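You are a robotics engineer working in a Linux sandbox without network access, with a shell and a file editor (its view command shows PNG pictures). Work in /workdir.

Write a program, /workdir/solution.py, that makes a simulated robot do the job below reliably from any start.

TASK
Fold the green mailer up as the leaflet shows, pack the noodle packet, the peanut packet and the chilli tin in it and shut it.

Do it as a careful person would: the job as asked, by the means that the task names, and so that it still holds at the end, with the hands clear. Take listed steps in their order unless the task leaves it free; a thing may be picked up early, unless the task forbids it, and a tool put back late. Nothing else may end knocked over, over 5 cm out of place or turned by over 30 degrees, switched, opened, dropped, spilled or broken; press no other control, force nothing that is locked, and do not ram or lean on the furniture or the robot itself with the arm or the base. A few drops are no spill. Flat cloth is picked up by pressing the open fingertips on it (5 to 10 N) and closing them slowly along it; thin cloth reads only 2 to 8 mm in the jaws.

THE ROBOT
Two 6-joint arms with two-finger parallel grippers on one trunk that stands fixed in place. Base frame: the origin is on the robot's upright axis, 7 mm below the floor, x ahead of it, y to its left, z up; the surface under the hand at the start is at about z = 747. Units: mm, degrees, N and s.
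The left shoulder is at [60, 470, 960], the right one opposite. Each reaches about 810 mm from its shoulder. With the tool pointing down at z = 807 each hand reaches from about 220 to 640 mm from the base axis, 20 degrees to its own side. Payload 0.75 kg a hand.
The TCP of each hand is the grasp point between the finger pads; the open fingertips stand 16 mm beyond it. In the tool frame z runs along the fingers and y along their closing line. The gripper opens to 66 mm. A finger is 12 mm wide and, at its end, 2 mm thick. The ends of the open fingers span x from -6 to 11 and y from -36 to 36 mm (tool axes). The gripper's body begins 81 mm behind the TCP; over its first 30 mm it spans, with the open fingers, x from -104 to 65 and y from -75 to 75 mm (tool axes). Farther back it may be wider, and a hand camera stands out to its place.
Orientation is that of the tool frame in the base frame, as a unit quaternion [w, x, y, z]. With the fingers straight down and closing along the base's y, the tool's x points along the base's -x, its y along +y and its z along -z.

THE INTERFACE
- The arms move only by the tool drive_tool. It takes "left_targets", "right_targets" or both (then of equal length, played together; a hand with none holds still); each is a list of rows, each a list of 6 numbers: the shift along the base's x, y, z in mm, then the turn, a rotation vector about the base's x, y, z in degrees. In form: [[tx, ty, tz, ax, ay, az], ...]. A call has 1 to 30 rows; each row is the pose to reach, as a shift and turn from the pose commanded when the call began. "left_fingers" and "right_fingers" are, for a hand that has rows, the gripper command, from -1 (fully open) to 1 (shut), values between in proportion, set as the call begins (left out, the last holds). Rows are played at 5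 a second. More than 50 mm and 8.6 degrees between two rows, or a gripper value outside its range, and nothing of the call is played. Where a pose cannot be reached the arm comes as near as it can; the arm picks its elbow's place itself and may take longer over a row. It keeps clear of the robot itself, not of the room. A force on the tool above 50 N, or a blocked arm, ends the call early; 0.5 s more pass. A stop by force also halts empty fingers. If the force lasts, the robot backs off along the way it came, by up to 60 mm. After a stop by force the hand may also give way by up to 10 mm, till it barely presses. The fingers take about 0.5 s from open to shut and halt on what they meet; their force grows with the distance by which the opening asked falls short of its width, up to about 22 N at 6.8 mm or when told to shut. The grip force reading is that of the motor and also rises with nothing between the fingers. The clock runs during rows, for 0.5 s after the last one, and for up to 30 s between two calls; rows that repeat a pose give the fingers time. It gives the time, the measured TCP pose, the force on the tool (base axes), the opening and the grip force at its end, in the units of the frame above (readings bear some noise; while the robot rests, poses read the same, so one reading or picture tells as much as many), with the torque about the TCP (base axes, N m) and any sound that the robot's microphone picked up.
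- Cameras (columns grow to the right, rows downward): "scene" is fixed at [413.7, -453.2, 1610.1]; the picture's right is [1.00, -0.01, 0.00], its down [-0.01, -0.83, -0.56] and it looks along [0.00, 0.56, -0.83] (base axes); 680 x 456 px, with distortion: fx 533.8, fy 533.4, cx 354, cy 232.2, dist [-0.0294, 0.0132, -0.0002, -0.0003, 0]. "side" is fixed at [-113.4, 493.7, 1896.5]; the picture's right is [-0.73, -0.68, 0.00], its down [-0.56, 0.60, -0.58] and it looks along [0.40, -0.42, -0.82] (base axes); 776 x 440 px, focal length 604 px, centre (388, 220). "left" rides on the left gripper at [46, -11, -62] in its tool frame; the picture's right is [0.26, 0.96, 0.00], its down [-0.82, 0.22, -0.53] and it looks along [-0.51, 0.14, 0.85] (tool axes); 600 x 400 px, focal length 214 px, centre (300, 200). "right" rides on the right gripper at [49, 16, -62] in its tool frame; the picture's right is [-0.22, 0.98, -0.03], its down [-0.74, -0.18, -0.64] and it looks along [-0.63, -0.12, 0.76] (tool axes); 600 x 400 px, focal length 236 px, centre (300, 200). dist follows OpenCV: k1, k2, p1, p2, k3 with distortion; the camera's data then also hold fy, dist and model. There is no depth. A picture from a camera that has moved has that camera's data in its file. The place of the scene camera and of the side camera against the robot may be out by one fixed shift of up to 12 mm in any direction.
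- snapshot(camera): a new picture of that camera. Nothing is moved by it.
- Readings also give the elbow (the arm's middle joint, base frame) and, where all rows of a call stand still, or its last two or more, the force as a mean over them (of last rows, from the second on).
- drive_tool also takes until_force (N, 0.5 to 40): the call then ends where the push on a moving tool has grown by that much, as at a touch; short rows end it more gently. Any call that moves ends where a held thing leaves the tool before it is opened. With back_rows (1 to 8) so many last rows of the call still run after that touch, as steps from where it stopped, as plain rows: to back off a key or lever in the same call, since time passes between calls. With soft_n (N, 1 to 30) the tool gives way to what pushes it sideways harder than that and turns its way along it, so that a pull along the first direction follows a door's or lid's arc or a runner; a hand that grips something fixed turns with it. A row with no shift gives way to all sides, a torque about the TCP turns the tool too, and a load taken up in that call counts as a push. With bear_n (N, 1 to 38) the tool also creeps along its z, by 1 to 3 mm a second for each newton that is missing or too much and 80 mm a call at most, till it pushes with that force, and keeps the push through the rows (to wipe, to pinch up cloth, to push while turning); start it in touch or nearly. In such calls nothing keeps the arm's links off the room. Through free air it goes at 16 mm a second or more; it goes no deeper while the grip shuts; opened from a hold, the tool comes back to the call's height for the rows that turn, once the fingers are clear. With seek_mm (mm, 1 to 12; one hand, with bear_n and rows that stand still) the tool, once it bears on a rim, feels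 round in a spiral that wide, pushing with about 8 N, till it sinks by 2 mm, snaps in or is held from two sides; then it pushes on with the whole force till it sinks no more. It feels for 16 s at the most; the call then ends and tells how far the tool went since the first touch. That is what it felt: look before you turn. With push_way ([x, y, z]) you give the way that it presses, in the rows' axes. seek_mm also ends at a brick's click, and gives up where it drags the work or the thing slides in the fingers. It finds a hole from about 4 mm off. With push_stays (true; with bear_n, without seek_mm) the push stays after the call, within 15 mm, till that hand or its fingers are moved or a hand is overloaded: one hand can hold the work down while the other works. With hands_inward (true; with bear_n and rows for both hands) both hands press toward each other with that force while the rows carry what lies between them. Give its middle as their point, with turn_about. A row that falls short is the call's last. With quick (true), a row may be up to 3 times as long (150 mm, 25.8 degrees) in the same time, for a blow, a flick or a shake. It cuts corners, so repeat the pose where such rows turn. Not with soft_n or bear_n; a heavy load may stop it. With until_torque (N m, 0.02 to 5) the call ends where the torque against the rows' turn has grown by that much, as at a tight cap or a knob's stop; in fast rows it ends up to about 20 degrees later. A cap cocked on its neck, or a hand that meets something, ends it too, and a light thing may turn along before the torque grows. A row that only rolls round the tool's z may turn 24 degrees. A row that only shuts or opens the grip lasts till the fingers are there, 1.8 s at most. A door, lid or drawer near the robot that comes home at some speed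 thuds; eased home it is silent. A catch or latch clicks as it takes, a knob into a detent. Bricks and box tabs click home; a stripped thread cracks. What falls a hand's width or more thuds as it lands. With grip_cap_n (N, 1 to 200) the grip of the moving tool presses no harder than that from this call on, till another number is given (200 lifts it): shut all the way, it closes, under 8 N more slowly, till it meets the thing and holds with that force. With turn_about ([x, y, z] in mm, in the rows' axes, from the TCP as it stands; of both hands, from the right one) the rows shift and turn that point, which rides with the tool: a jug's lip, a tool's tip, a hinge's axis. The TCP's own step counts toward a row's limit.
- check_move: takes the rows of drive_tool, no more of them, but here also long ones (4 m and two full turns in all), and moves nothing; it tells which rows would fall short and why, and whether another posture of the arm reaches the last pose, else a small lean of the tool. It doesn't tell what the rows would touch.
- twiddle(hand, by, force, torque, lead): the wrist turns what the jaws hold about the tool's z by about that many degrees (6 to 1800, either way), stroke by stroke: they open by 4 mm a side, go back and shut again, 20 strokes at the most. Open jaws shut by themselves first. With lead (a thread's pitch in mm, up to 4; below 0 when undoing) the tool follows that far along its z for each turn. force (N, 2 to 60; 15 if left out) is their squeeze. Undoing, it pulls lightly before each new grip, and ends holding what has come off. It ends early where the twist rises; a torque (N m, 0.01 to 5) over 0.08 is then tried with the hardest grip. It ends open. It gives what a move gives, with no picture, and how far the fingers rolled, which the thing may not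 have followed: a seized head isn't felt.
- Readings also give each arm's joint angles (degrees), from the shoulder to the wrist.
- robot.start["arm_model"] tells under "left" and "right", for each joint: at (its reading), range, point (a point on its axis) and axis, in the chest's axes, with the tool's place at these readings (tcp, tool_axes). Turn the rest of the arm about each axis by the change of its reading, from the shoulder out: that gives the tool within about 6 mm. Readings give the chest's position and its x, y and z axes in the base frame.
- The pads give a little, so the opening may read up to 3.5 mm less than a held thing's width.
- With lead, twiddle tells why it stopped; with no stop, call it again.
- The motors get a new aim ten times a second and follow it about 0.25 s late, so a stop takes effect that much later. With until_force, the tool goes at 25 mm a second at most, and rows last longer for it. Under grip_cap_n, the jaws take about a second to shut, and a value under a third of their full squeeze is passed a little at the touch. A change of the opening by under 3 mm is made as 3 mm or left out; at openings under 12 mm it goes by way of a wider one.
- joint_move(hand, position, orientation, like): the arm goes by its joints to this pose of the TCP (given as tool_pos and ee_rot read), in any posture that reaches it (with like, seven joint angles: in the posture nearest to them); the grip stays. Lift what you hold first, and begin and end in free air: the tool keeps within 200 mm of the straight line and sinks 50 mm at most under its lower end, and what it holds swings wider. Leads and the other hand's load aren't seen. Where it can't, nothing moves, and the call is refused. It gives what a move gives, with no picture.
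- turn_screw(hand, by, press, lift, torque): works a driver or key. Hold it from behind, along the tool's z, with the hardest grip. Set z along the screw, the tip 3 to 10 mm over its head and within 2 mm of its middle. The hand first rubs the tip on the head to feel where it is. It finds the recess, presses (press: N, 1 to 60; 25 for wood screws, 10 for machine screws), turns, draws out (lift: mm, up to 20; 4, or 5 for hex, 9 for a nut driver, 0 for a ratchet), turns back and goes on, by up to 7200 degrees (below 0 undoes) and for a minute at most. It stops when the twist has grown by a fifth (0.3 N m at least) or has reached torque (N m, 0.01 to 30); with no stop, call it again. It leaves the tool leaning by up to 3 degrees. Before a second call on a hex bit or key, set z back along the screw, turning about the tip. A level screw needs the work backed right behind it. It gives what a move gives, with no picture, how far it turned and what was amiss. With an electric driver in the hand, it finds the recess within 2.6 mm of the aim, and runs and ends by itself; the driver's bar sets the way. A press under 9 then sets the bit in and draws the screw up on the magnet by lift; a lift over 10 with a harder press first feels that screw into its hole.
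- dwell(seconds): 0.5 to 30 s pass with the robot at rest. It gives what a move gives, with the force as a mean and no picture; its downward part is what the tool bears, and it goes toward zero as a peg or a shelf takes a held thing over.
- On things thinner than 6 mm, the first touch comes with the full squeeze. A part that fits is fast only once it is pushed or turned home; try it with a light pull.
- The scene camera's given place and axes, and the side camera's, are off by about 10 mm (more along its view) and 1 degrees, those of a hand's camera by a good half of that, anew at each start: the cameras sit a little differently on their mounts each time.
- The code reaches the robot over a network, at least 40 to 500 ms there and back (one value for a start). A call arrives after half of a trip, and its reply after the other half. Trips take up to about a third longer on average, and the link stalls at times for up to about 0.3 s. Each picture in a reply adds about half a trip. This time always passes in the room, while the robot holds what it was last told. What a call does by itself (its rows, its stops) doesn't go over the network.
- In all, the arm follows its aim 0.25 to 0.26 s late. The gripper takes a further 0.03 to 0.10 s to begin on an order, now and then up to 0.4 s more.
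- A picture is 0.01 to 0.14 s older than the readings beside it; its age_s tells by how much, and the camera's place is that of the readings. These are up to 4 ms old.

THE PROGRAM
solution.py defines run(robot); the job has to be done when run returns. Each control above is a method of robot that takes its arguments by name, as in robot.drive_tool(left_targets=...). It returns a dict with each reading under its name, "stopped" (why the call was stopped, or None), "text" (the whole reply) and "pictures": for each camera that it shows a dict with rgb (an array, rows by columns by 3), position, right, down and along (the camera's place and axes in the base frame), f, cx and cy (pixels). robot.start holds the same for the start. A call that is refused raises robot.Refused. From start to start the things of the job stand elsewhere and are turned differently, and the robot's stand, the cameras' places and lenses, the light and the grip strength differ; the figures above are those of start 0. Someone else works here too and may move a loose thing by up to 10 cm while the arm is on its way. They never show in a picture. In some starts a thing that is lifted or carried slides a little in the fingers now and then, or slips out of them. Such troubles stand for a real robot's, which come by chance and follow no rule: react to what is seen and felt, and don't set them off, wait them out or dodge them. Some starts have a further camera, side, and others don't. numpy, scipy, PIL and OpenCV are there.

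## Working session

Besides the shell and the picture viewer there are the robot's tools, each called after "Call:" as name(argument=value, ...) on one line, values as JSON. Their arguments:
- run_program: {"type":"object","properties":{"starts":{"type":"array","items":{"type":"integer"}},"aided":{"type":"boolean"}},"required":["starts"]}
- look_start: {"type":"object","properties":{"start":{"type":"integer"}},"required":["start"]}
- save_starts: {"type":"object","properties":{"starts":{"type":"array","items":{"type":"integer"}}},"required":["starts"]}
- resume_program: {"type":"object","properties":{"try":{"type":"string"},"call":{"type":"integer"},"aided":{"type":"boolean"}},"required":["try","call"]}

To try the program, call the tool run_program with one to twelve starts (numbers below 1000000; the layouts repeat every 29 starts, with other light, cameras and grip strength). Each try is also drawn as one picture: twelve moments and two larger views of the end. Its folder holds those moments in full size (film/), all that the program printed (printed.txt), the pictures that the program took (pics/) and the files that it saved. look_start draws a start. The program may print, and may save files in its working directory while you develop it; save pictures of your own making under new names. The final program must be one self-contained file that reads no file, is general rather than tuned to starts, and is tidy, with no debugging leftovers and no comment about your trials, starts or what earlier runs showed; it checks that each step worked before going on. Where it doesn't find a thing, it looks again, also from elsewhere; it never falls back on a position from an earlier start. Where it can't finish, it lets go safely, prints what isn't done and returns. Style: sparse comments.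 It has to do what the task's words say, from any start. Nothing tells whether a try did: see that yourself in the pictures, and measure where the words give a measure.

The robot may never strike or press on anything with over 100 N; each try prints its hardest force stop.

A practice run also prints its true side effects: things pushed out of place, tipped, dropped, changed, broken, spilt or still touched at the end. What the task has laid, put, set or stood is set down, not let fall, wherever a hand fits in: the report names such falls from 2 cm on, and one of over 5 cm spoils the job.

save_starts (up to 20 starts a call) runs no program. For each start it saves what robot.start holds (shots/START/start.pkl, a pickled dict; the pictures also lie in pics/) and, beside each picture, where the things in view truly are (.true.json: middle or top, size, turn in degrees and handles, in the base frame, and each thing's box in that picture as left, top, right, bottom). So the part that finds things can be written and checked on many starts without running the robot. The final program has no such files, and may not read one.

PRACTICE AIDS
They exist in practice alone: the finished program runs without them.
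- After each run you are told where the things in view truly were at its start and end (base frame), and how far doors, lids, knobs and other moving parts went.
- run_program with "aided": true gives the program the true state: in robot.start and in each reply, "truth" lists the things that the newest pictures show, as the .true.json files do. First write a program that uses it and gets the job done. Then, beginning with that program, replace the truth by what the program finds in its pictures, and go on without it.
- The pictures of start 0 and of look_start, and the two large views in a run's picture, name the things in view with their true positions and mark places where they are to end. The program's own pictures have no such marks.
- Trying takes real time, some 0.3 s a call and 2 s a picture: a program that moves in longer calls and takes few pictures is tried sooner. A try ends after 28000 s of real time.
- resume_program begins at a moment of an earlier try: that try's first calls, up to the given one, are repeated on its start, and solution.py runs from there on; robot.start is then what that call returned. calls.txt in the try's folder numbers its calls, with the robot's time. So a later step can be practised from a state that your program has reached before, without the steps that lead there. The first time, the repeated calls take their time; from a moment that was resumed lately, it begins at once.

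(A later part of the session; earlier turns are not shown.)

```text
truly, parts that move: green mailer front wall turns from 90 (shut) to 0 (open) degrees: 0 at the start, 0 to 160.1 on the way, 89.2 at the end; green mailer back wall turns from 90 (shut) to 0 (open) degrees: -0 at the start, -0.1 to 91.2 on the way, 91.1 at the end; green mailer left outer wall turns from 90 (shut) to 0 (open) degrees: -0 at the start, -0.1 to 90.4 on the way, 89.6 at the end; green mailer left front ear turns from 90 (shut) to 0 (open) degrees: -0 at the start, -69.7 to 172 on the way, 89.5 at the end; green mailer left back ear turns from 90 (shut) to 0 (open) degrees: 0 at the start, -23 to 172 on the way, 89.5 at the end; green mailer left wall top turns from 90 (shut) to 0 (open) degrees: 0 at the start, 0 to 92.8 on the way, 82.2 at the end; green mailer right outer wall turns from 90 (shut) to 0 (open) degrees: -0 at the start, -0 to 90.4 on the way, 89.6 at the end; green mailer right front ear turns from 90 (shut) to 0 (open) degrees: -0 at the start, -69.7 to 172 on the way, 89.5 at the end
marks 0:0 1:52 2:122 3:168 4:265 5:312 6:369 7:444 8:510 9:539 sim 801 real 1590

start 13: the program ran to its end; ended at 200 s after 142 calls; force stops 0; side effects: none; picture: runs/157_start13/film.png
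truly, at the start (base frame, mm): green mailer middle [422.0, -213.0, 745.0], turned -123.0 degrees; noodle packet middle [393.0, 122.0, 761.0], turned 150.0 degrees; green mailer inside top [425.0, -215.0, 747.0], turned -123.0 degrees; peanut packet middle [482.0, 99.0, 761.0], turned 68.0 degrees; chilli tin middle [546.0, 89.0, 760.0], turned 112.0 degrees; green mailer front wall middle [348.0, -165.0, 745.0], turned to 0.0 degrees (shut 90.0, open 0.0); green mailer right front ear middle [286.0, -262.0, 745.0], turned to -0.0 degrees (shut 90.0, open 0.0); green mailer right outer wall middle [354.0, -318.0, 745.0], turned to -0.0 degrees (shut 90.0, open 0.0); small goods board middle [474.0, 115.0, 748.0], turned -97.0 degrees; green mailer left front ear middle [411.0, -69.0, 745.0], turned to -0.0 degrees (shut 90.0, open 0.0); green mailer right wall top middle [335.0, -347.0, 745.0], turned to 0.0 degrees (shut 90.0, open 0.0); green mailer back wall middle [496.0, -261.0, 745.0], turned to -0.0 degrees (shut 90.0, open 0.0); green mailer right back ear middle [432.0, -356.0, 745.0], turned to 0.0 degrees (shut 90.0, open 0.0); green mailer right inner wall middle [316.0, -376.0, 745.0], turned to 0.0 degrees (shut 90.0, open 0.0); green mailer left outer wall middle [490.0, -108.0, 745.0], turned to -0.0 degrees (shut 90.0, open 0.0); green mailer left inner wall middle [527.0, -50.0, 745.0], turned to 0.0 degrees (shut 90.0, open 0.0)
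truly, at the end (base frame, mm): green mailer middle [348.0, -201.0, 746.0], turned -92.0 degrees; noodle packet middle [393.0, 122.0, 761.0], turned 150.0 degrees; green mailer inside top [352.0, -201.0, 747.0], turned -92.0 degrees; peanut packet middle [482.0, 99.0, 761.0], turned 68.0 degrees; chilli tin middle [546.0, 89.0, 760.0], turned 112.0 degrees; green mailer right inner wall middle [340.0, -395.0, 746.0], turned to -0.0 degrees (shut 90.0, open 0.0); green mailer right wall top middle [342.0, -361.0, 746.0], turned to -0.0 degrees (shut 90.0, open 0.0); green mailer right outer wall middle [343.0, -326.0, 746.0], turned to 0.0 degrees (shut 90.0, open 0.0); green mailer right back ear middle [430.0, -320.0, 746.0], turned to 0.0 degrees (shut 90.0, open 0.0); green mailer right front ear middle [257.0, -312.0, 746.0], turned to 0.0 degrees (shut 90.0, open 0.0); green mailer right lid wing middle [519.0, -314.0, 746.0], turned to 0.0 degrees (shut 90.0, open 0.0); green mailer back wall middle [437.0, -205.0, 746.0], turned to -0.0 degrees (shut 90.0, open 0.0); green mailer front wall middle [261.0, -197.0, 745.0], turned to -0.0 degrees (shut 90.0, open 0.0); green mailer lid middle [523.0, -209.0, 746.0], turned to 0.1 degrees (shut 90.0, open 0.0); napkin middle [642.0, 290.0, 760.0], its own corners [[677.0, 329.0, 763.0], [727.0, 201.0, 753.0], [583.0, 237.0, 745.0], [555.0, 384.0, 745.0]], 25% lying open; green mailer tuck flap middle [605.0, -212.0, 746.0], turned to 0.0 degrees (shut 90.0, open 0.0)
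truly, parts that move: green mailer front wall turns from 90 (shut) to 0 (open) degrees: 0 at the start, 0 to 0 on the way, -0 at the end; green mailer right front ear turns from 90 (shut) to 0 (open) degrees: -0 at the start, -0 to -0 on the way, 0 at the end; green mailer right outer wall turns from 90 (shut) to 0 (open) degrees: -0 at the start, -0 to -0 on the way, 0 at the end; green mailer left front ear turns from 90 (shut) to 0 (open) degrees: -0 at the start, -0 to -0 on the way, 0 at the end; green mailer right wall top turns from 90 (shut) to 0 (open) degrees: 0 at the start, 0 to 0 on the way, -0 at the end; green mailer back wall turns from 90 (shut) to 0 (open) degrees: -0 at the start, -0 to -0 on the way, -0 at the end; green mailer right back ear turns from 90 (shut) to 0 (open) degrees: 0 at the start, 0 to 0 on the way, 0 at the end; green mailer right inner wall turns from 90 (shut) to 0 (open) degrees: 0 at the start, 0 to 0 on the way, -0 at the end
folding the right wing: row 3 (row 3: joint 2 at its end (1 is at the shoulder); short by 13.0 mm and 1.0 degrees)
folding the right wing: row 2 (row 2: joint 2 at its end (1 is at the shoulder); short by 11.0 mm and 1.0 degrees)
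folding the right wing: row 2 (row 2: joint 2 at its end (1 is at the shoulder); short by 11.0 mm and 1.0 degrees)
folding the right wing: row 3 (row 3: joint 2 at its end (1 is at the shoulder); short by 13.0 mm and 1.0 degrees)
folding the right wing: row 3 (row 3: joint 2 at its end (1 is at the shoulder); short by 12.0 mm and 1.0 degrees)
folding the right wing: row 3 (row 3: joint 2 at its end (1 is at the shoulder); short by 12.0 mm and 1.0 degrees)
STUCK step 1: the right wing does not stay folded
marks 0:0 1:49 sim 200 real 292

start 16: the program ran to its end; ended at 936 s after 509 calls; force stops 0; side effects: kit chilli was dropped, not set down; chilli tin was let fall 9 cm into its place; picture: runs/157_start16/film.png
truly, at the start (base frame, mm): green mailer middle [333.0, -230.0, 742.0], turned -73.0 degrees; noodle packet middle [334.0, 107.0, 757.0], turned 95.0 degrees; green mailer inside top [337.0, -229.0, 743.0], turned -73.0 degrees; peanut packet middle [406.0, 78.0, 757.0], turned 6.0 degrees; chilli tin middle [491.0, 107.0, 757.0], turned 69.0 degrees; small goods board middle [415.0, 99.0, 745.0], turned -99.0 degrees; green mailer right outer wall middle [369.0, -350.0, 742.0], turned to -0.0 degrees (shut 90.0, open 0.0); green mailer back wall middle [417.0, -205.0, 742.0], turned to -0.0 degrees (shut 90.0, open 0.0); green mailer right back ear middle [449.0, -315.0, 742.0], turned to 0.0 degrees (shut 90.0, open 0.0); green mailer front wall middle [249.0, -256.0, 742.0], turned to 0.0 degrees (shut 90.0, open 0.0); green mailer right wall top middle [380.0, -383.0, 742.0], turned to 0.0 degrees (shut 90.0, open 0.0); green mailer right front ear middle [284.0, -365.0, 742.0], turned to -0.0 degrees (shut 90.0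, open 0.0); green mailer right inner wall middle [390.0, -416.0, 742.0], turned to 0.0 degrees (shut 90.0, open 0.0); green mailer left inner wall middle [276.0, -45.0, 742.0], turned to 0.0 degrees (shut 90.0, open 0.0); green mailer lid middle [500.0, -179.0, 742.0], turned to -0.0 degrees (shut 90.0, open 0.0); green mailer right lid wing middle [531.0, -280.0, 742.0], turned to 0.0 degrees (shut 90.0, open 0.0)
truly, at the end (base frame, mm): green mailer middle [369.0, -89.0, 742.0], turned -108.0 degrees; noodle packet middle [334.0, 107.0, 757.0], turned 95.0 degrees; green mailer inside top [373.0, -90.0, 743.0], turned -108.0 degrees; peanut packet middle [407.0, 79.0, 757.0], turned 6.0 degrees; chilli tin middle [370.0, 34.0, 761.0], turned -118.0 degrees; green mailer right lid wing middle [392.0, -207.0, 860.0], turned to -3.8 degrees (shut 90.0, open 0.0); green mailer right wall top middle [341.0, -175.0, 806.0], turned to 80.2 degrees (shut 90.0, open 0.0); green mailer right outer wall middle [340.0, -178.0, 774.0], turned to 89.6 degrees (shut 90.0, open 0.0); green mailer right inner wall middle [342.0, -171.0, 775.0], turned to 99.1 degrees (shut 90.0, open 0.0); green mailer tuck flap middle [424.0, -107.0, 943.0], turned to 0.0 degrees (shut 90.0, open 0.0); green mailer right front ear middle [311.0, -164.0, 773.0], turned to 89.5 degrees (shut 90.0, open 0.0); green mailer lid middle [424.0, -107.0, 860.0], turned to 0.9 degrees (shut 90.0, open 0.0); napkin middle [588.0, 261.0, 756.0], its own corners [[625.0, 299.0, 759.0], [670.0, 168.0, 749.0], [527.0, 211.0, 741.0], [506.0, 358.0, 741.0]], 25% lying open; green mailer back wall middle [423.0, -107.0, 774.0], turned to 89.2 degrees (shut 90.0, open 0.0); small goods board middle [415.0,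 99.0, 745.0], turned -99.0 degrees; green mailer front wall middle [315.0, -71.0, 773.0], turned to 89.1 degrees (shut 90.0, open 0.0)
truly, parts that move: green mailer right outer wall turns from 90 (shut) to 0 (open) degrees: -0 at the start, -0 to 90.4 on the way, 89.6 at the end; green mailer back wall turns from 90 (shut) to 0 (open) degrees: -0 at the start, -0.2 to 89.5 on the way, 89.2 at the end; green mailer right back ear turns from 90 (shut) to 0 (open) degrees: 0 at the start, -49.3 to 172 on the way, 89.5 at the end; green mailer front wall turns from 90 (shut) to 0 (open) degrees: 0 at the start, 0 to 158.3 on the way, 89.1 at the end; green mailer right wall top turns from 90 (shut) to 0 (open) degrees: 0 at the start, 0 to 99.2 on the way, 80.2 at the end; green mailer right front ear turns from 90 (shut) to 0 (open) degrees: -0 at the start, -63.7 to 172 on the way, 89.5 at the end; green mailer right inner wall turns from 90 (shut) to 0 (open) degrees: 0 at the start, 0 to 106 on the way, 99.1 at the end; green mailer left inner wall turns from 90 (shut) to 0 (open) degrees: 0 at the start, 0 to 110 on the way, 98.8 at the end
packing the chilli tin: the fingers lost their hold
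STUCK step 6: the chilli tin is not in sight
marks 0:0 1:50 2:145 3:184 4:331 5:383 6:448 sim 936 real 1811

start 18: the program ran to its end; ended at 1116 s after 720 calls; force stops 0; side effects: none; picture: runs/157_start18/film.png
truly, at the start (base frame, mm): green mailer middle [239.0, -179.0, 737.0], turned -102.0 degrees; noodle packet middle [289.0, 149.0, 753.0], turned 81.0 degrees; green mailer inside top [243.0, -180.0, 739.0], turned -102.0 degrees; peanut packet middle [394.0, 153.0, 752.0], turned -53.0 degrees; chilli tin middle [460.0, 112.0, 753.0], turned 160.0 degrees; small goods board middle [385.0, 134.0, 740.0], turned -99.0 degrees; green mailer lid middle [410.0, -214.0, 737.0], turned to -0.0 degrees (shut 90.0, open 0.0); green mailer back wall middle [325.0, -197.0, 737.0], turned to -0.0 degrees (shut 90.0, open 0.0); green mailer left lid wing middle [431.0, -111.0, 737.0], turned to 0.0 degrees (shut 90.0, open 0.0); green mailer left back ear middle [347.0, -84.0, 737.0], turned to 0.0 degrees (shut 90.0, open 0.0); green mailer tuck flap middle [491.0, -231.0, 737.0], turned to -0.0 degrees (shut 90.0, open 0.0); green mailer left inner wall middle [278.0, 11.0, 737.0], turned to 0.0 degrees (shut 90.0, open 0.0); green mailer right lid wing middle [389.0, -317.0, 737.0], turned to 0.0 degrees (shut 90.0, open 0.0); green mailer right back ear middle [300.0, -309.0, 737.0], turned to 0.0 degrees (shut 90.0, open 0.0); green mailer left wall top middle [271.0, -22.0, 737.0], turned to 0.0 degrees (shut 90.0, open 0.0); green mailer left outer wall middle [264.0, -56.0, 737.0], turned to -0.0 degrees (shut 90.0, open 0.0)
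truly, at the end (base frame, mm): green mailer middle [365.0, -67.0, 737.0], turned -98.0 degrees; noodle packet middle [369.0, -72.0, 765.0], turned 82.0 degrees; peanut packet middle [373.0, -42.0, 747.0], turned -10.0 degrees; napkin middle [495.0, 338.0, 752.0], its own corners [[530.0, 377.0, 755.0], [580.0, 249.0, 745.0], [435.0, 285.0, 737.0], [408.0, 431.0, 737.0]], 25% lying open; green mailer right wall top middle [351.0, -156.0, 801.0], turned to 81.6 degrees (shut 90.0, open 0.0); green mailer right outer wall middle [351.0, -159.0, 769.0], turned to 89.6 degrees (shut 90.0, open 0.0); green mailer right lid wing middle [354.0, -146.0, 775.0], turned to 94.8 degrees (shut 90.0, open 0.0); mailer leaflet middle [649.0, -258.0, 869.0], turned -105.0 degrees; small goods board middle [385.0, 134.0, 740.0], turned -99.0 degrees; green mailer lid middle [365.0, -67.0, 798.0], turned to 91.3 degrees (shut 90.0, open 0.0); green mailer back wall middle [420.0, -75.0, 769.0], turned to 91.1 degrees (shut 90.0, open 0.0); green mailer tuck flap middle [311.0, -59.0, 768.0], turned to 88.3 degrees (shut 90.0, open 0.0); green mailer front wall middle [308.0, -58.0, 769.0], turned to 89.2 degrees (shut 90.0, open 0.0)
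truly, parts that move: green mailer lid turns from 90 (shut) to 0 (open) degrees: -0 at the start, -4.9 to 91.3 on the way, 91.3 at the end; green mailer back wall turns from 90 (shut) to 0 (open) degrees: -0 at the start, -0.1 to 141.6 on the way, 91.1 at the end; green mailer left lid wing turns from 90 (shut) to 0 (open) degrees: 0 at the start, 0 to 172 on the way, 94.9 at the end; green mailer left back ear turns from 90 (shut) to 0 (open) degrees: 0 at the start, -9.1 to 172 on the way, 89.6 at the end; green mailer tuck flap turns from 90 (shut) to 0 (open) degrees: -0 at the start, -0.2 to 118.8 on the way, 88.3 at the end; green mailer left inner wall turns from 90 (shut) to 0 (open) degrees: 0 at the start, 0 to 110.7 on the way, 100.2 at the end; green mailer right lid wing turns from 90 (shut) to 0 (open) degrees: 0 at the start, -8.2 to 172 on the way, 94.8 at the end; green mailer right back ear turns from 90 (shut) to 0 (open) degrees: 0 at the start, -8.6 to 172 on the way, 89.5 at the end
marks 0:0 1:49 2:199 3:240 4:426 5:476 6:538 7:617 8:683 9:711 sim 1116 real 2218

start 20: the program ran to its end; ended at 968 s after 575 calls; force stops 0; side effects: none; picture: runs/157_start20/film.png
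truly, at the start (base frame, mm): green mailer middle [329.0, -49.0, 737.0], turned -92.0 degrees; noodle packet middle [319.0, 278.0, 752.0], turned -108.0 degrees; green mailer inside top [333.0, -49.0, 739.0], turned -92.0 degrees; peanut packet middle [400.0, 303.0, 752.0], turned -17.0 degrees; chilli tin middle [519.0, 262.0, 752.0], turned -156.0 degrees; small goods board middle [404.0, 285.0, 740.0], turned -91.0 degrees; green mailer left inner wall middle [337.0, 145.0, 737.0], turned to 0.0 degrees (shut 90.0, open 0.0); green mailer back wall middle [417.0, -52.0, 737.0], turned to -0.0 degrees (shut 90.0, open 0.0); green mailer front wall middle [241.0, -45.0, 737.0], turned to 0.0 degrees (shut 90.0, open 0.0); green mailer left wall top middle [335.0, 111.0, 737.0], turned to 0.0 degrees (shut 90.0, open 0.0); green mailer left outer wall middle [334.0, 76.0, 737.0], turned to -0.0 degrees (shut 90.0, open 0.0); green mailer left back ear middle [420.0, 63.0, 737.0], turned to 0.0 degrees (shut 90.0, open 0.0); green mailer right outer wall middle [324.0, -173.0, 737.0], turned to -0.0 degrees (shut 90.0, open 0.0); green mailer left front ear middle [247.0, 70.0, 737.0], turned to -0.0 degrees (shut 90.0, open 0.0); green mailer right back ear middle [411.0, -167.0, 737.0], turned to 0.0 degrees (shut 90.0, open 0.0); green mailer right front ear middle [238.0, -160.0, 737.0], turned to -0.0 degrees (shut 90.0, open 0.0)
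truly, at the end (base frame, mm): green mailer middle [371.0, -56.0, 737.0], turned -97.0 degrees; noodle packet middle [377.0, -61.0, 764.0], turned -97.0 degrees; peanut packet middle [383.0, -31.0, 747.0], turned -7.0 degrees; napkin middle [512.0, 466.0, 752.0], its own corners [[543.0, 509.0, 754.0], [605.0, 386.0, 745.0], [458.0, 408.0, 736.0], [416.0, 551.0, 736.0]], 25% lying open; small goods board middle [404.0, 285.0, 740.0], turned -91.0 degrees; green mailer right wall top middle [360.0, -145.0, 801.0], turned to 80.4 degrees (shut 90.0, open 0.0); green mailer right outer wall middle [360.0, -149.0, 769.0], turned to 89.6 degrees (shut 90.0, open 0.0); green mailer right inner wall middle [361.0, -142.0, 770.0], turned to 98.9 degrees (shut 90.0, open 0.0); green mailer right lid wing middle [363.0, -135.0, 775.0], turned to 95.2 degrees (shut 90.0, open 0.0); green mailer lid middle [372.0, -56.0, 798.0], turned to 91.4 degrees (shut 90.0, open 0.0); green mailer left wall top middle [382.0, 34.0, 801.0], turned to 82.3 degrees (shut 90.0, open 0.0); green mailer back wall middle [427.0, -63.0, 769.0], turned to 91.0 degrees (shut 90.0, open 0.0); green mailer tuck flap middle [318.0, -49.0, 768.0], turned to 88.2 degrees (shut 90.0, open 0.0); green mailer front wall middle [315.0, -49.0, 769.0], turned to 89.4 degrees (shut 90.0, open 0.0)
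truly, parts that move: green mailer left inner wall turns from 90 (shut) to 0 (open) degrees: 0 at the start, 0 to 110.1 on the way, 97 at the end; green mailer back wall turns from 90 (shut) to 0 (open) degrees: -0 at the start, -0.2 to 91.2 on the way, 91 at the end; green mailer front wall turns from 90 (shut) to 0 (open) degrees: 0 at the start, 0 to 146.5 on the way, 89.4 at the end; green mailer left wall top turns from 90 (shut) to 0 (open) degrees: 0 at the start, 0 to 98.1 on the way, 82.3 at the end; green mailer left outer wall turns from 90 (shut) to 0 (open) degrees: -0 at the start, -0.1 to 90.5 on the way, 89.6 at the end; green mailer left back ear turns from 90 (shut) to 0 (open) degrees: 0 at the start, -11.7 to 172 on the way, 89.5 at the end; green mailer right outer wall turns from 90 (shut) to 0 (open) degrees: -0 at the start, -0.5 to 90.4 on the way, 89.6 at the end; green mailer left front ear turns from 90 (shut) to 0 (open) degrees: -0 at the start, -27.5 to 172 on the way, 89.5 at the end
folding the tuck: stopped in row 5 (right hand): the arm was blocked (hand on something outside); the commanded pose is now the measured one
marks 0:0 1:54 2:147 3:184 4:278 5:311 6:363 7:440 8:499 9:568 sim 968 real 1847

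start 23: the program ran to its end; ended at 905 s after 590 calls; force stops 0; side effects: none; picture: runs/157_start23/film.png
truly, at the start (base frame, mm): green mailer middle [381.0, -203.0, 736.0], turned -108.0 degrees; noodle packet middle [372.0, 103.0, 752.0], turned 166.0 degrees; green mailer inside top [385.0, -205.0, 737.0], turned -108.0 degrees; peanut packet middle [482.0, 85.0, 751.0], turned 81.0 degrees; chilli tin middle [584.0, 59.0, 750.0], turned -57.0 degrees; green mailer right back ear middle [429.0, -339.0, 736.0], turned to 0.0 degrees (shut 90.0, open 0.0); green mailer right outer wall middle [343.0, -322.0, 736.0], turned to -0.0 degrees (shut 90.0, open 0.0); green mailer back wall middle [465.0, -230.0, 736.0], turned to -0.0 degrees (shut 90.0, open 0.0); green mailer right wall top middle [332.0, -356.0, 736.0], turned to 0.0 degrees (shut 90.0, open 0.0); green mailer right inner wall middle [322.0, -388.0, 736.0], turned to 0.0 degrees (shut 90.0, open 0.0); green mailer right front ear middle [264.0, -286.0, 736.0], turned to -0.0 degrees (shut 90.0, open 0.0); green mailer right lid wing middle [516.0, -357.0, 736.0], turned to 0.0 degrees (shut 90.0, open 0.0); green mailer front wall middle [298.0, -177.0, 736.0], turned to 0.0 degrees (shut 90.0, open 0.0); green mailer lid middle [547.0, -256.0, 736.0], turned to -0.0 degrees (shut 90.0, open 0.0); green mailer left back ear middle [499.0, -120.0, 736.0], turned to 0.0 degrees (shut 90.0, open 0.0); small goods board middle [474.0, 94.0, 738.0], turned -107.0 degrees
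truly, at the end (base frame, mm): green mailer middle [354.0, -116.0, 736.0], turned -85.0 degrees; noodle packet middle [373.0, 107.0, 752.0], turned 164.0 degrees; green mailer inside top [358.0, -115.0, 737.0], turned -85.0 degrees; peanut packet middle [482.0, 85.0, 751.0], turned 81.0 degrees; chilli tin middle [584.0, 59.0, 750.0], turned -57.0 degrees; green mailer right inner wall middle [371.0, -309.0, 742.0], turned to 0.0 degrees (shut 90.0, open 0.0); green mailer right lid wing middle [431.0, -214.0, 853.0], turned to -2.8 degrees (shut 90.0, open 0.0); green mailer right wall top middle [368.0, -275.0, 740.0], turned to 0.0 degrees (shut 90.0, open 0.0); green mailer right outer wall middle [365.0, -240.0, 738.0], turned to 3.6 degrees (shut 90.0, open 0.0); green mailer right front ear middle [329.0, -208.0, 767.0], turned to 90.6 degrees (shut 90.0, open 0.0); green mailer right back ear middle [396.0, -202.0, 768.0], turned to 90.8 degrees (shut 90.0, open 0.0); green mailer tuck flap middle [428.0, -109.0, 935.0], turned to -0.0 degrees (shut 90.0, open 0.0); green mailer lid middle [420.0, -110.0, 853.0], turned to -0.8 degrees (shut 90.0, open 0.0); green mailer front wall middle [296.0, -121.0, 767.0], turned to 86.0 degrees (shut 90.0, open 0.0); green mailer back wall middle [413.0, -110.0, 767.0], turned to 85.5 degrees (shut 90.0, open 0.0); napkin middle [629.0, 280.0, 750.0], its own corners [[664.0, 319.0, 753.0], [714.0, 191.0, 743.0], [570.0, 227.0, 735.0], [542.0, 373.0, 735.0]], 25% lying open
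truly, parts that move: green mailer right back ear turns from 90 (shut) to 0 (open) degrees: 0 at the start, -49.5 to 172 on the way, 90.8 at the end; green mailer right outer wall turns from 90 (shut) to 0 (open) degrees: -0 at the start, -0.2 to 17.7 on the way, 3.6 at the end; green mailer back wall turns from 90 (shut) to 0 (open) degrees: -0 at the start, -0.1 to 91.9 on the way, 85.5 at the end; green mailer right wall top turns from 90 (shut) to 0 (open) degrees: 0 at the start, 0 to 0.1 on the way, 0 at the end; green mailer right inner wall turns from 90 (shut) to 0 (open) degrees: 0 at the start, 0 to 0 on the way, 0 at the end; green mailer right front ear turns from 90 (shut) to 0 (open) degrees: -0 at the start, -61.3 to 172 on the way, 90.6 at the end; green mailer right lid wing turns from 90 (shut) to 0 (open) degrees: 0 at the start, -22.1 to 52.4 on the way, -2.8 at the end; green mailer front wall turns from 90 (shut) to 0 (open) degrees: 0 at the start, 0 to 157.4 on the way, 86 at the end
folding the front: the right hand was held off its way
locking the left side: the right hand does not reach [ 410. -271.  740.]
locking the left side: the tabs did not click
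locking the left side: the tabs did not click
locking the left side: the tabs did not click
STUCK step 4: the left side does not lock
marks 0:0 1:60 2:143 3:216 4:367 sim 905 real 1789

start 25: the program ran to its end; ended at 910 s after 486 calls; force stops 0; side effects: none; picture: runs/157_start25/film.png
truly, at the start (base frame, mm): green mailer middle [323.0, -106.0, 742.0], turned -55.0 degrees; noodle packet middle [286.0, 214.0, 757.0], turned 95.0 degrees; green mailer inside top [326.0, -103.0, 744.0], turned -55.0 degrees; peanut packet middle [379.0, 185.0, 757.0], turned -117.0 degrees; chilli tin middle [454.0, 208.0, 756.0], turned -178.0 degrees; green mailer left outer wall middle [251.0, -3.0, 742.0], turned to -0.0 degrees (shut 90.0, open 0.0); green mailer left wall top middle [232.0, 26.0, 742.0], turned to 0.0 degrees (shut 90.0, open 0.0); green mailer left back ear middle [328.0, 38.0, 742.0], turned to 0.0 degrees (shut 90.0, open 0.0); green mailer left front ear middle [186.0, -61.0, 742.0], turned to -0.0 degrees (shut 90.0, open 0.0); napkin middle [476.0, 415.0, 757.0], its own corners [[508.0, 458.0, 759.0], [568.0, 333.0, 750.0], [421.0, 359.0, 741.0], [383.0, 502.0, 741.0]], 25% lying open; green mailer front wall middle [251.0, -156.0, 742.0], turned to 0.0 degrees (shut 90.0, open 0.0); green mailer back wall middle [395.0, -55.0, 742.0], turned to -0.0 degrees (shut 90.0, open 0.0); green mailer left inner wall middle [212.0, 54.0, 742.0], turned to 0.0 degrees (shut 90.0, open 0.0); green mailer left lid wing middle [406.0, 81.0, 742.0], turned to 0.0 degrees (shut 90.0, open 0.0); small goods board middle [376.0, 206.0, 745.0], turned -90.0 degrees; green mailer lid middle [466.0, -6.0, 742.0], turned to -0.0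 degrees (shut 90.0, open 0.0)
truly, at the end (base frame, mm): green mailer middle [368.0, -109.0, 742.0], turned -88.0 degrees; noodle packet middle [286.0, 214.0, 757.0], turned 95.0 degrees; green mailer inside top [372.0, -109.0, 744.0], turned -88.0 degrees; peanut packet middle [379.0, 185.0, 757.0], turned -117.0 degrees; chilli tin middle [454.0, 208.0, 756.0], turned -178.0 degrees; napkin middle [476.0, 415.0, 757.0], its own corners [[508.0, 458.0, 759.0], [568.0, 333.0, 750.0], [421.0, 359.0, 741.0], [383.0, 502.0, 741.0]], 25% lying open; green mailer right inner wall middle [375.0, -303.0, 748.0], turned to -0.0 degrees (shut 90.0, open 0.0); green mailer right lid wing middle [447.0, -211.0, 859.0], turned to 13.2 degrees (shut 90.0, open 0.0); green mailer right wall top middle [374.0, -269.0, 746.0], turned to -0.0 degrees (shut 90.0, open 0.0); green mailer right outer wall middle [373.0, -234.0, 744.0], turned to 3.1 degrees (shut 90.0, open 0.0); green mailer right front ear middle [336.0, -199.0, 775.0], turned to 93.5 degrees (shut 90.0, open 0.0); green mailer right back ear middle [408.0, -196.0, 776.0], turned to 93.9 degrees (shut 90.0, open 0.0); small goods board middle [376.0, 206.0, 745.0], turned -90.0 degrees; green mailer tuck flap middle [469.0, -105.0, 937.0], turned to 0.0 degrees (shut 90.0, open 0.0); green mailer lid middle [448.0, -106.0, 858.0], turned to -6.3 degrees (shut 90.0, open 0.0); green mailer front wall middle [308.0, -111.0, 773.0], turned to 83.7 degrees (shut 90.0, open 0.0)
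truly, parts that move: green mailer left outer wall turns from 90 (shut) to 0 (open) degrees: -0 at the start, -0.1 to 90.7 on the way, 51.3 at the end; green mailer left wall top turns from 90 (shut) to 0 (open) degrees: 0 at the start, 0 to 76.2 on the way, 42.6 at the end; green mailer left back ear turns from 90 (shut) to 0 (open) degrees: 0 at the start, -28.9 to 172 on the way, 91.9 at the end; green mailer left front ear turns from 90 (shut) to 0 (open) degrees: -0 at the start, -62.6 to 172 on the way, 89.4 at the end; green mailer front wall turns from 90 (shut) to 0 (open) degrees: 0 at the start, 0 to 158 on the way, 83.7 at the end; green mailer back wall turns from 90 (shut) to 0 (open) degrees: -0 at the start, -0.1 to 89.8 on the way, 81.4 at the end; green mailer left inner wall turns from 90 (shut) to 0 (open) degrees: 0 at the start, 0 to 116.8 on the way, 69.2 at the end; green mailer left lid wing turns from 90 (shut) to 0 (open) degrees: 0 at the start, 0 to 0.4 on the way, 0.3 at the end
locking the left side: the tabs did not click
locking the left side: the tabs did not click
locking the left side: the tabs did not click
locking the left side: the tabs did not click
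STUCK step 4: the left side does not lock
marks 0:0 1:60 2:149 3:187 4:274 sim 910 real 1689

start 26: the program ran to its end; ended at 990 s after 561 calls; force stops 0; side effects: none; picture: runs/157_start26/film.png
truly, at the start (base frame, mm): green mailer middle [329.0, -135.0, 743.0], turned -69.0 degrees; noodle packet middle [479.0, 207.0, 758.0], turned -141.0 degrees; green mailer inside top [332.0, -134.0, 744.0], turned -69.0 degrees; peanut packet middle [373.0, 244.0, 757.0], turned 38.0 degrees; chilli tin middle [291.0, 209.0, 757.0], turned 81.0 degrees; small goods board middle [390.0, 228.0, 745.0], turned 92.0 degrees; green mailer back wall middle [411.0, -104.0, 743.0], turned to -0.0 degrees (shut 90.0, open 0.0); green mailer front wall middle [246.0, -166.0, 743.0], turned to 0.0 degrees (shut 90.0, open 0.0); green mailer left outer wall middle [285.0, -18.0, 743.0], turned to -0.0 degrees (shut 90.0, open 0.0); green mailer left back ear middle [369.0, 3.0, 743.0], turned to 0.0 degrees (shut 90.0, open 0.0); green mailer right outer wall middle [373.0, -252.0, 743.0], turned to -0.0 degrees (shut 90.0, open 0.0); green mailer left front ear middle [207.0, -58.0, 743.0], turned to -0.0 degrees (shut 90.0, open 0.0); green mailer left wall top middle [272.0, 15.0, 743.0], turned to 0.0 degrees (shut 90.0, open 0.0); green mailer right back ear middle [450.0, -212.0, 743.0], turned to 0.0 degrees (shut 90.0, open 0.0); green mailer lid middle [492.0, -74.0, 743.0], turned to -0.0 degrees (shut 90.0, open 0.0); green mailer right front ear middle [288.0, -273.0, 743.0], turned to -0.0 degrees (shut 90.0, open 0.0)
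truly, at the end (base frame, mm): green mailer middle [369.0, -69.0, 743.0], turned -98.0 degrees; noodle packet middle [376.0, -75.0, 770.0], turned -103.0 degrees; peanut packet middle [378.0, -44.0, 752.0], turned -10.0 degrees; napkin middle [500.0, 396.0, 757.0], its own corners [[531.0, 439.0, 760.0], [593.0, 316.0, 750.0], [446.0, 338.0, 742.0], [405.0, 481.0, 742.0]], 25% lying open; small goods board middle [390.0, 228.0, 745.0], turned 92.0 degrees; green mailer right wall top middle [356.0, -158.0, 806.0], turned to 87.7 degrees (shut 90.0, open 0.0); green mailer right outer wall middle [356.0, -162.0, 774.0], turned to 89.6 degrees (shut 90.0, open 0.0); green mailer right inner wall middle [357.0, -155.0, 775.0], turned to 91.7 degrees (shut 90.0, open 0.0); green mailer right lid wing middle [359.0, -148.0, 780.0], turned to 95.5 degrees (shut 90.0, open 0.0); green mailer lid middle [370.0, -69.0, 803.0], turned to 91.5 degrees (shut 90.0, open 0.0); green mailer back wall middle [424.0, -77.0, 774.0], turned to 90.9 degrees (shut 90.0, open 0.0); green mailer tuck flap middle [316.0, -61.0, 773.0], turned to 88.1 degrees (shut 90.0, open 0.0); green mailer front wall middle [313.0, -61.0, 774.0], turned to 89.4 degrees (shut 90.0, open 0.0)
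truly, parts that move: green mailer back wall turns from 90 (shut) to 0 (open) degrees: -0 at the start, -0.1 to 91.2 on the way, 90.9 at the end; green mailer front wall turns from 90 (shut) to 0 (open) degrees: 0 at the start, 0 to 159.7 on the way, 89.4 at the end; green mailer left outer wall turns from 90 (shut) to 0 (open) degrees: -0 at the start, -0.1 to 90.5 on the way, 89.6 at the end; green mailer left back ear turns from 90 (shut) to 0 (open) degrees: 0 at the start, -27.8 to 172 on the way, 89.5 at the end; green mailer right outer wall turns from 90 (shut) to 0 (open) degrees: -0 at the start, -0 to 90.5 on the way, 89.6 at the end; green mailer left front ear turns from 90 (shut) to 0 (open) degrees: -0 at the start, -68.7 to 172 on the way, 89.5 at the end; green mailer left wall top turns from 90 (shut) to 0 (open) degrees: 0 at the start, 0 to 98.7 on the way, 94.9 at the end; green mailer right back ear turns from 90 (shut) to 0 (open) degrees: 0 at the start, -27.8 to 172 on the way, 89.7 at the end
marks 0:0 1:55 2:145 3:173 4:265 5:322 6:390 7:466 8:529 9:556 sim 990 real 1836

start 27: the program ran to its end; ended at 926 s after 548 calls; force stops 0; side effects: none; picture: runs/157_start27/film.png
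truly, at the start (base frame, mm): green mailer middle [338.0, -187.0, 735.0], turned -94.0 degrees; noodle packet middle [583.0, 172.0, 750.0], turned -95.0 degrees; green mailer inside top [342.0, -187.0, 736.0], turned -94.0 degrees; peanut packet middle [465.0, 162.0, 750.0], turned 174.0 degrees; chilli tin middle [383.0, 202.0, 749.0], turned -74.0 degrees; green mailer back wall middle [426.0, -193.0, 735.0], turned to -0.0 degrees (shut 90.0, open 0.0); green mailer right outer wall middle [329.0, -312.0, 735.0], turned to -0.0 degrees (shut 90.0, open 0.0); green mailer right back ear middle [416.0, -308.0, 735.0], turned to 0.0 degrees (shut 90.0, open 0.0); green mailer front wall middle [250.0, -180.0, 735.0], turned to 0.0 degrees (shut 90.0, open 0.0); green mailer right wall top middle [326.0, -346.0, 735.0], turned to 0.0 degrees (shut 90.0, open 0.0); green mailer right front ear middle [243.0, -295.0, 735.0], turned to -0.0 degrees (shut 90.0, open 0.0); green mailer lid middle [512.0, -200.0, 735.0], turned to -0.0 degrees (shut 90.0, open 0.0); green mailer left back ear middle [433.0, -79.0, 735.0], turned to 0.0 degrees (shut 90.0, open 0.0); green mailer left outer wall middle [347.0, -62.0, 735.0], turned to -0.0 degrees (shut 90.0, open 0.0); green mailer right lid wing middle [505.0, -305.0, 735.0], turned to 0.0 degrees (shut 90.0, open 0.0); green mailer right inner wall middle [324.0, -380.0, 735.0], turned to 0.0 degrees (shut 90.0, open 0.0)
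truly, at the end (base frame, mm): green mailer middle [372.0, -56.0, 735.0], turned -98.0 degrees; noodle packet middle [378.0, -68.0, 763.0], turned -98.0 degrees; green mailer inside top [376.0, -57.0, 736.0], turned -98.0 degrees; peanut packet middle [382.0, -33.0, 745.0], turned 170.0 degrees; chilli tin middle [371.0, -98.0, 745.0], turned -126.0 degrees; napkin middle [534.0, 370.0, 749.0], its own corners [[568.0, 411.0, 752.0], [622.0, 284.0, 742.0], [476.0, 315.0, 734.0], [444.0, 461.0, 734.0]], 25% lying open; green mailer right wall top middle [360.0, -146.0, 798.0], turned to 82.4 degrees (shut 90.0, open 0.0); green mailer right outer wall middle [359.0, -149.0, 766.0], turned to 89.6 degrees (shut 90.0, open 0.0); green mailer right inner wall middle [360.0, -142.0, 768.0], turned to 96.9 degrees (shut 90.0, open 0.0); green mailer right lid wing middle [362.0, -135.0, 772.0], turned to 95.5 degrees (shut 90.0, open 0.0); small goods board middle [471.0, 188.0, 737.0], turned 90.0 degrees; green mailer lid middle [372.0, -56.0, 795.0], turned to 91.2 degrees (shut 90.0, open 0.0); green mailer back wall middle [427.0, -64.0, 766.0], turned to 91.2 degrees (shut 90.0, open 0.0); green mailer left wall top middle [384.0, 33.0, 798.0], turned to 89.4 degrees (shut 90.0, open 0.0); green mailer tuck flap middle [319.0, -49.0, 765.0], turned to 88.4 degrees (shut 90.0, open 0.0); green mailer front wall middle [316.0, -48.0, 766.0], turned to 89.2 degrees (shut 90.0, open 0.0)
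truly, parts that move: green mailer back wall turns from 90 (shut) to 0 (open) degrees: -0 at the start, -0.1 to 91.2 on the way, 91.2 at the end; green mailer right outer wall turns from 90 (shut) to 0 (open) degrees: -0 at the start, -0 to 90.4 on the way, 89.6 at the end; green mailer right back ear turns from 90 (shut) to 0 (open) degrees: 0 at the start, -48 to 172 on the way, 89.5 at the end; green mailer front wall turns from 90 (shut) to 0 (open) degrees: 0 at the start, 0 to 159.8 on the way, 89.2 at the end; green mailer right wall top turns from 90 (shut) to 0 (open) degrees: 0 at the start, 0 to 99.7 on the way, 82.4 at the end; green mailer right front ear turns from 90 (shut) to 0 (open) degrees: -0 at the start, -68.9 to 172 on the way, 89.5 at the end; green mailer lid turns from 90 (shut) to 0 (open) degrees: -0 at the start, -4.2 to 91.3 on the way, 91.2 at the end; green mailer left back ear turns from 90 (shut) to 0 (open) degrees: 0 at the start, -48 to 172 on the way, 89.5 at the end
marks 0:0 1:49 2:123 3:163 4:263 5:315 6:377 7:456 8:516 9:544 sim 926 real 1768

start 28: the program ran to its end; ended at 1283 s after 741 calls; force stops 0; side effects: none; picture: runs/157_start28/film.png
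truly, at the start (base frame, mm): green mailer middle [452.0, -203.0, 747.0], turned -127.0 degrees; noodle packet middle [480.0, 137.0, 762.0], turned -133.0 degrees; green mailer inside top [455.0, -205.0, 748.0], turned -127.0 degrees; peanut packet middle [571.0, 129.0, 761.0], turned -131.0 degrees; chilli tin middle [640.0, 174.0, 762.0], turned 149.0 degrees; green mailer right front ear middle [313.0, -243.0, 747.0], turned to -0.0 degrees (shut 90.0, open 0.0); green mailer front wall middle [381.0, -150.0, 747.0], turned to 0.0 degrees (shut 90.0, open 0.0); green mailer right outer wall middle [377.0, -303.0, 747.0], turned to -0.0 degrees (shut 90.0, open 0.0); green mailer right wall top middle [356.0, -331.0, 747.0], turned to 0.0 degrees (shut 90.0, open 0.0); green mailer right inner wall middle [336.0, -358.0, 747.0], turned to 0.0 degrees (shut 90.0, open 0.0); green mailer right back ear middle [452.0, -347.0, 747.0], turned to 0.0 degrees (shut 90.0, open 0.0); green mailer back wall middle [522.0, -255.0, 747.0], turned to -0.0 degrees (shut 90.0, open 0.0); green mailer left front ear middle [451.0, -59.0, 747.0], turned to -0.0 degrees (shut 90.0, open 0.0); green mailer left outer wall middle [526.0, -102.0, 747.0], turned to -0.0 degrees (shut 90.0, open 0.0); green mailer left wall top middle [547.0, -74.0, 747.0], turned to 0.0 degrees (shut 90.0, open 0.0); green mailer left back ear middle [590.0, -162.0, 747.0], turned to 0.0 degrees (shut 90.0, open 0.0)
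truly, at the end (base frame, mm): green mailer middle [398.0, -101.0, 747.0], turned -100.0 degrees; noodle packet middle [404.0, -107.0, 775.0], turned -102.0 degrees; green mailer inside top [402.0, -102.0, 748.0], turned -100.0 degrees; peanut packet middle [415.0, -76.0, 757.0], turned -179.0 degrees; chilli tin middle [399.0, -142.0, 757.0], turned 137.0 degrees; green mailer right wall top middle [382.0, -190.0, 811.0], turned to 81.4 degrees (shut 90.0, open 0.0); green mailer right outer wall middle [382.0, -193.0, 779.0], turned to 89.6 degrees (shut 90.0, open 0.0); green mailer right inner wall middle [383.0, -186.0, 780.0], turned to 97.9 degrees (shut 90.0, open 0.0); green mailer right lid wing middle [385.0, -180.0, 785.0], turned to 95.4 degrees (shut 90.0, open 0.0); green mailer lid middle [399.0, -101.0, 808.0], turned to 91.3 degrees (shut 90.0, open 0.0); green mailer back wall middle [453.0, -111.0, 779.0], turned to 91.1 degrees (shut 90.0, open 0.0); green mailer front wall middle [342.0, -91.0, 778.0], turned to 89.2 degrees (shut 90.0, open 0.0); green mailer tuck flap middle [345.0, -92.0, 777.0], turned to 88.3 degrees (shut 90.0, open 0.0); napkin middle [698.0, 334.0, 761.0], its own corners [[734.0, 372.0, 764.0], [780.0, 242.0, 754.0], [637.0, 283.0, 746.0], [615.0, 431.0, 746.0]], 25% lying open; small goods board middle [563.0, 141.0, 749.0], turned -74.0 degrees
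truly, parts that move: green mailer right front ear turns from 90 (shut) to 0 (open) degrees: -0 at the start, -31.9 to 172 on the way, 89.5 at the end; green mailer front wall turns from 90 (shut) to 0 (open) degrees: 0 at the start, -0.1 to 150.5 on the way, 89.2 at the end; green mailer right outer wall turns from 90 (shut) to 0 (open) degrees: -0 at the start, -1.1 to 90.4 on the way, 89.6 at the end; green mailer right wall top turns from 90 (shut) to 0 (open) degrees: 0 at the start, 0 to 99.3 on the way, 81.4 at the end; green mailer right inner wall turns from 90 (shut) to 0 (open) degrees: 0 at the start, 0 to 108.9 on the way, 97.9 at the end; green mailer right back ear turns from 90 (shut) to 0 (open) degrees: 0 at the start, -16.7 to 172 on the way, 89.5 at the end; green mailer back wall turns from 90 (shut) to 0 (open) degrees: -0 at the start, -0.1 to 91.2 on the way, 91.1 at the end; green mailer left front ear turns from 90 (shut) to 0 (open) degrees: -0 at the start, -33.2 to 172 on the way, 89.9 at the end
folding the front: the right hand was held off its way
locking the left side: the left hand does not reach [426. -10. 777.]
locking the left side: the tabs did not click
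marks 0:0 1:46 2:177 3:228 4:361 5:497 6:551 7:637 8:702 9:735 sim 1283 real 2391
```

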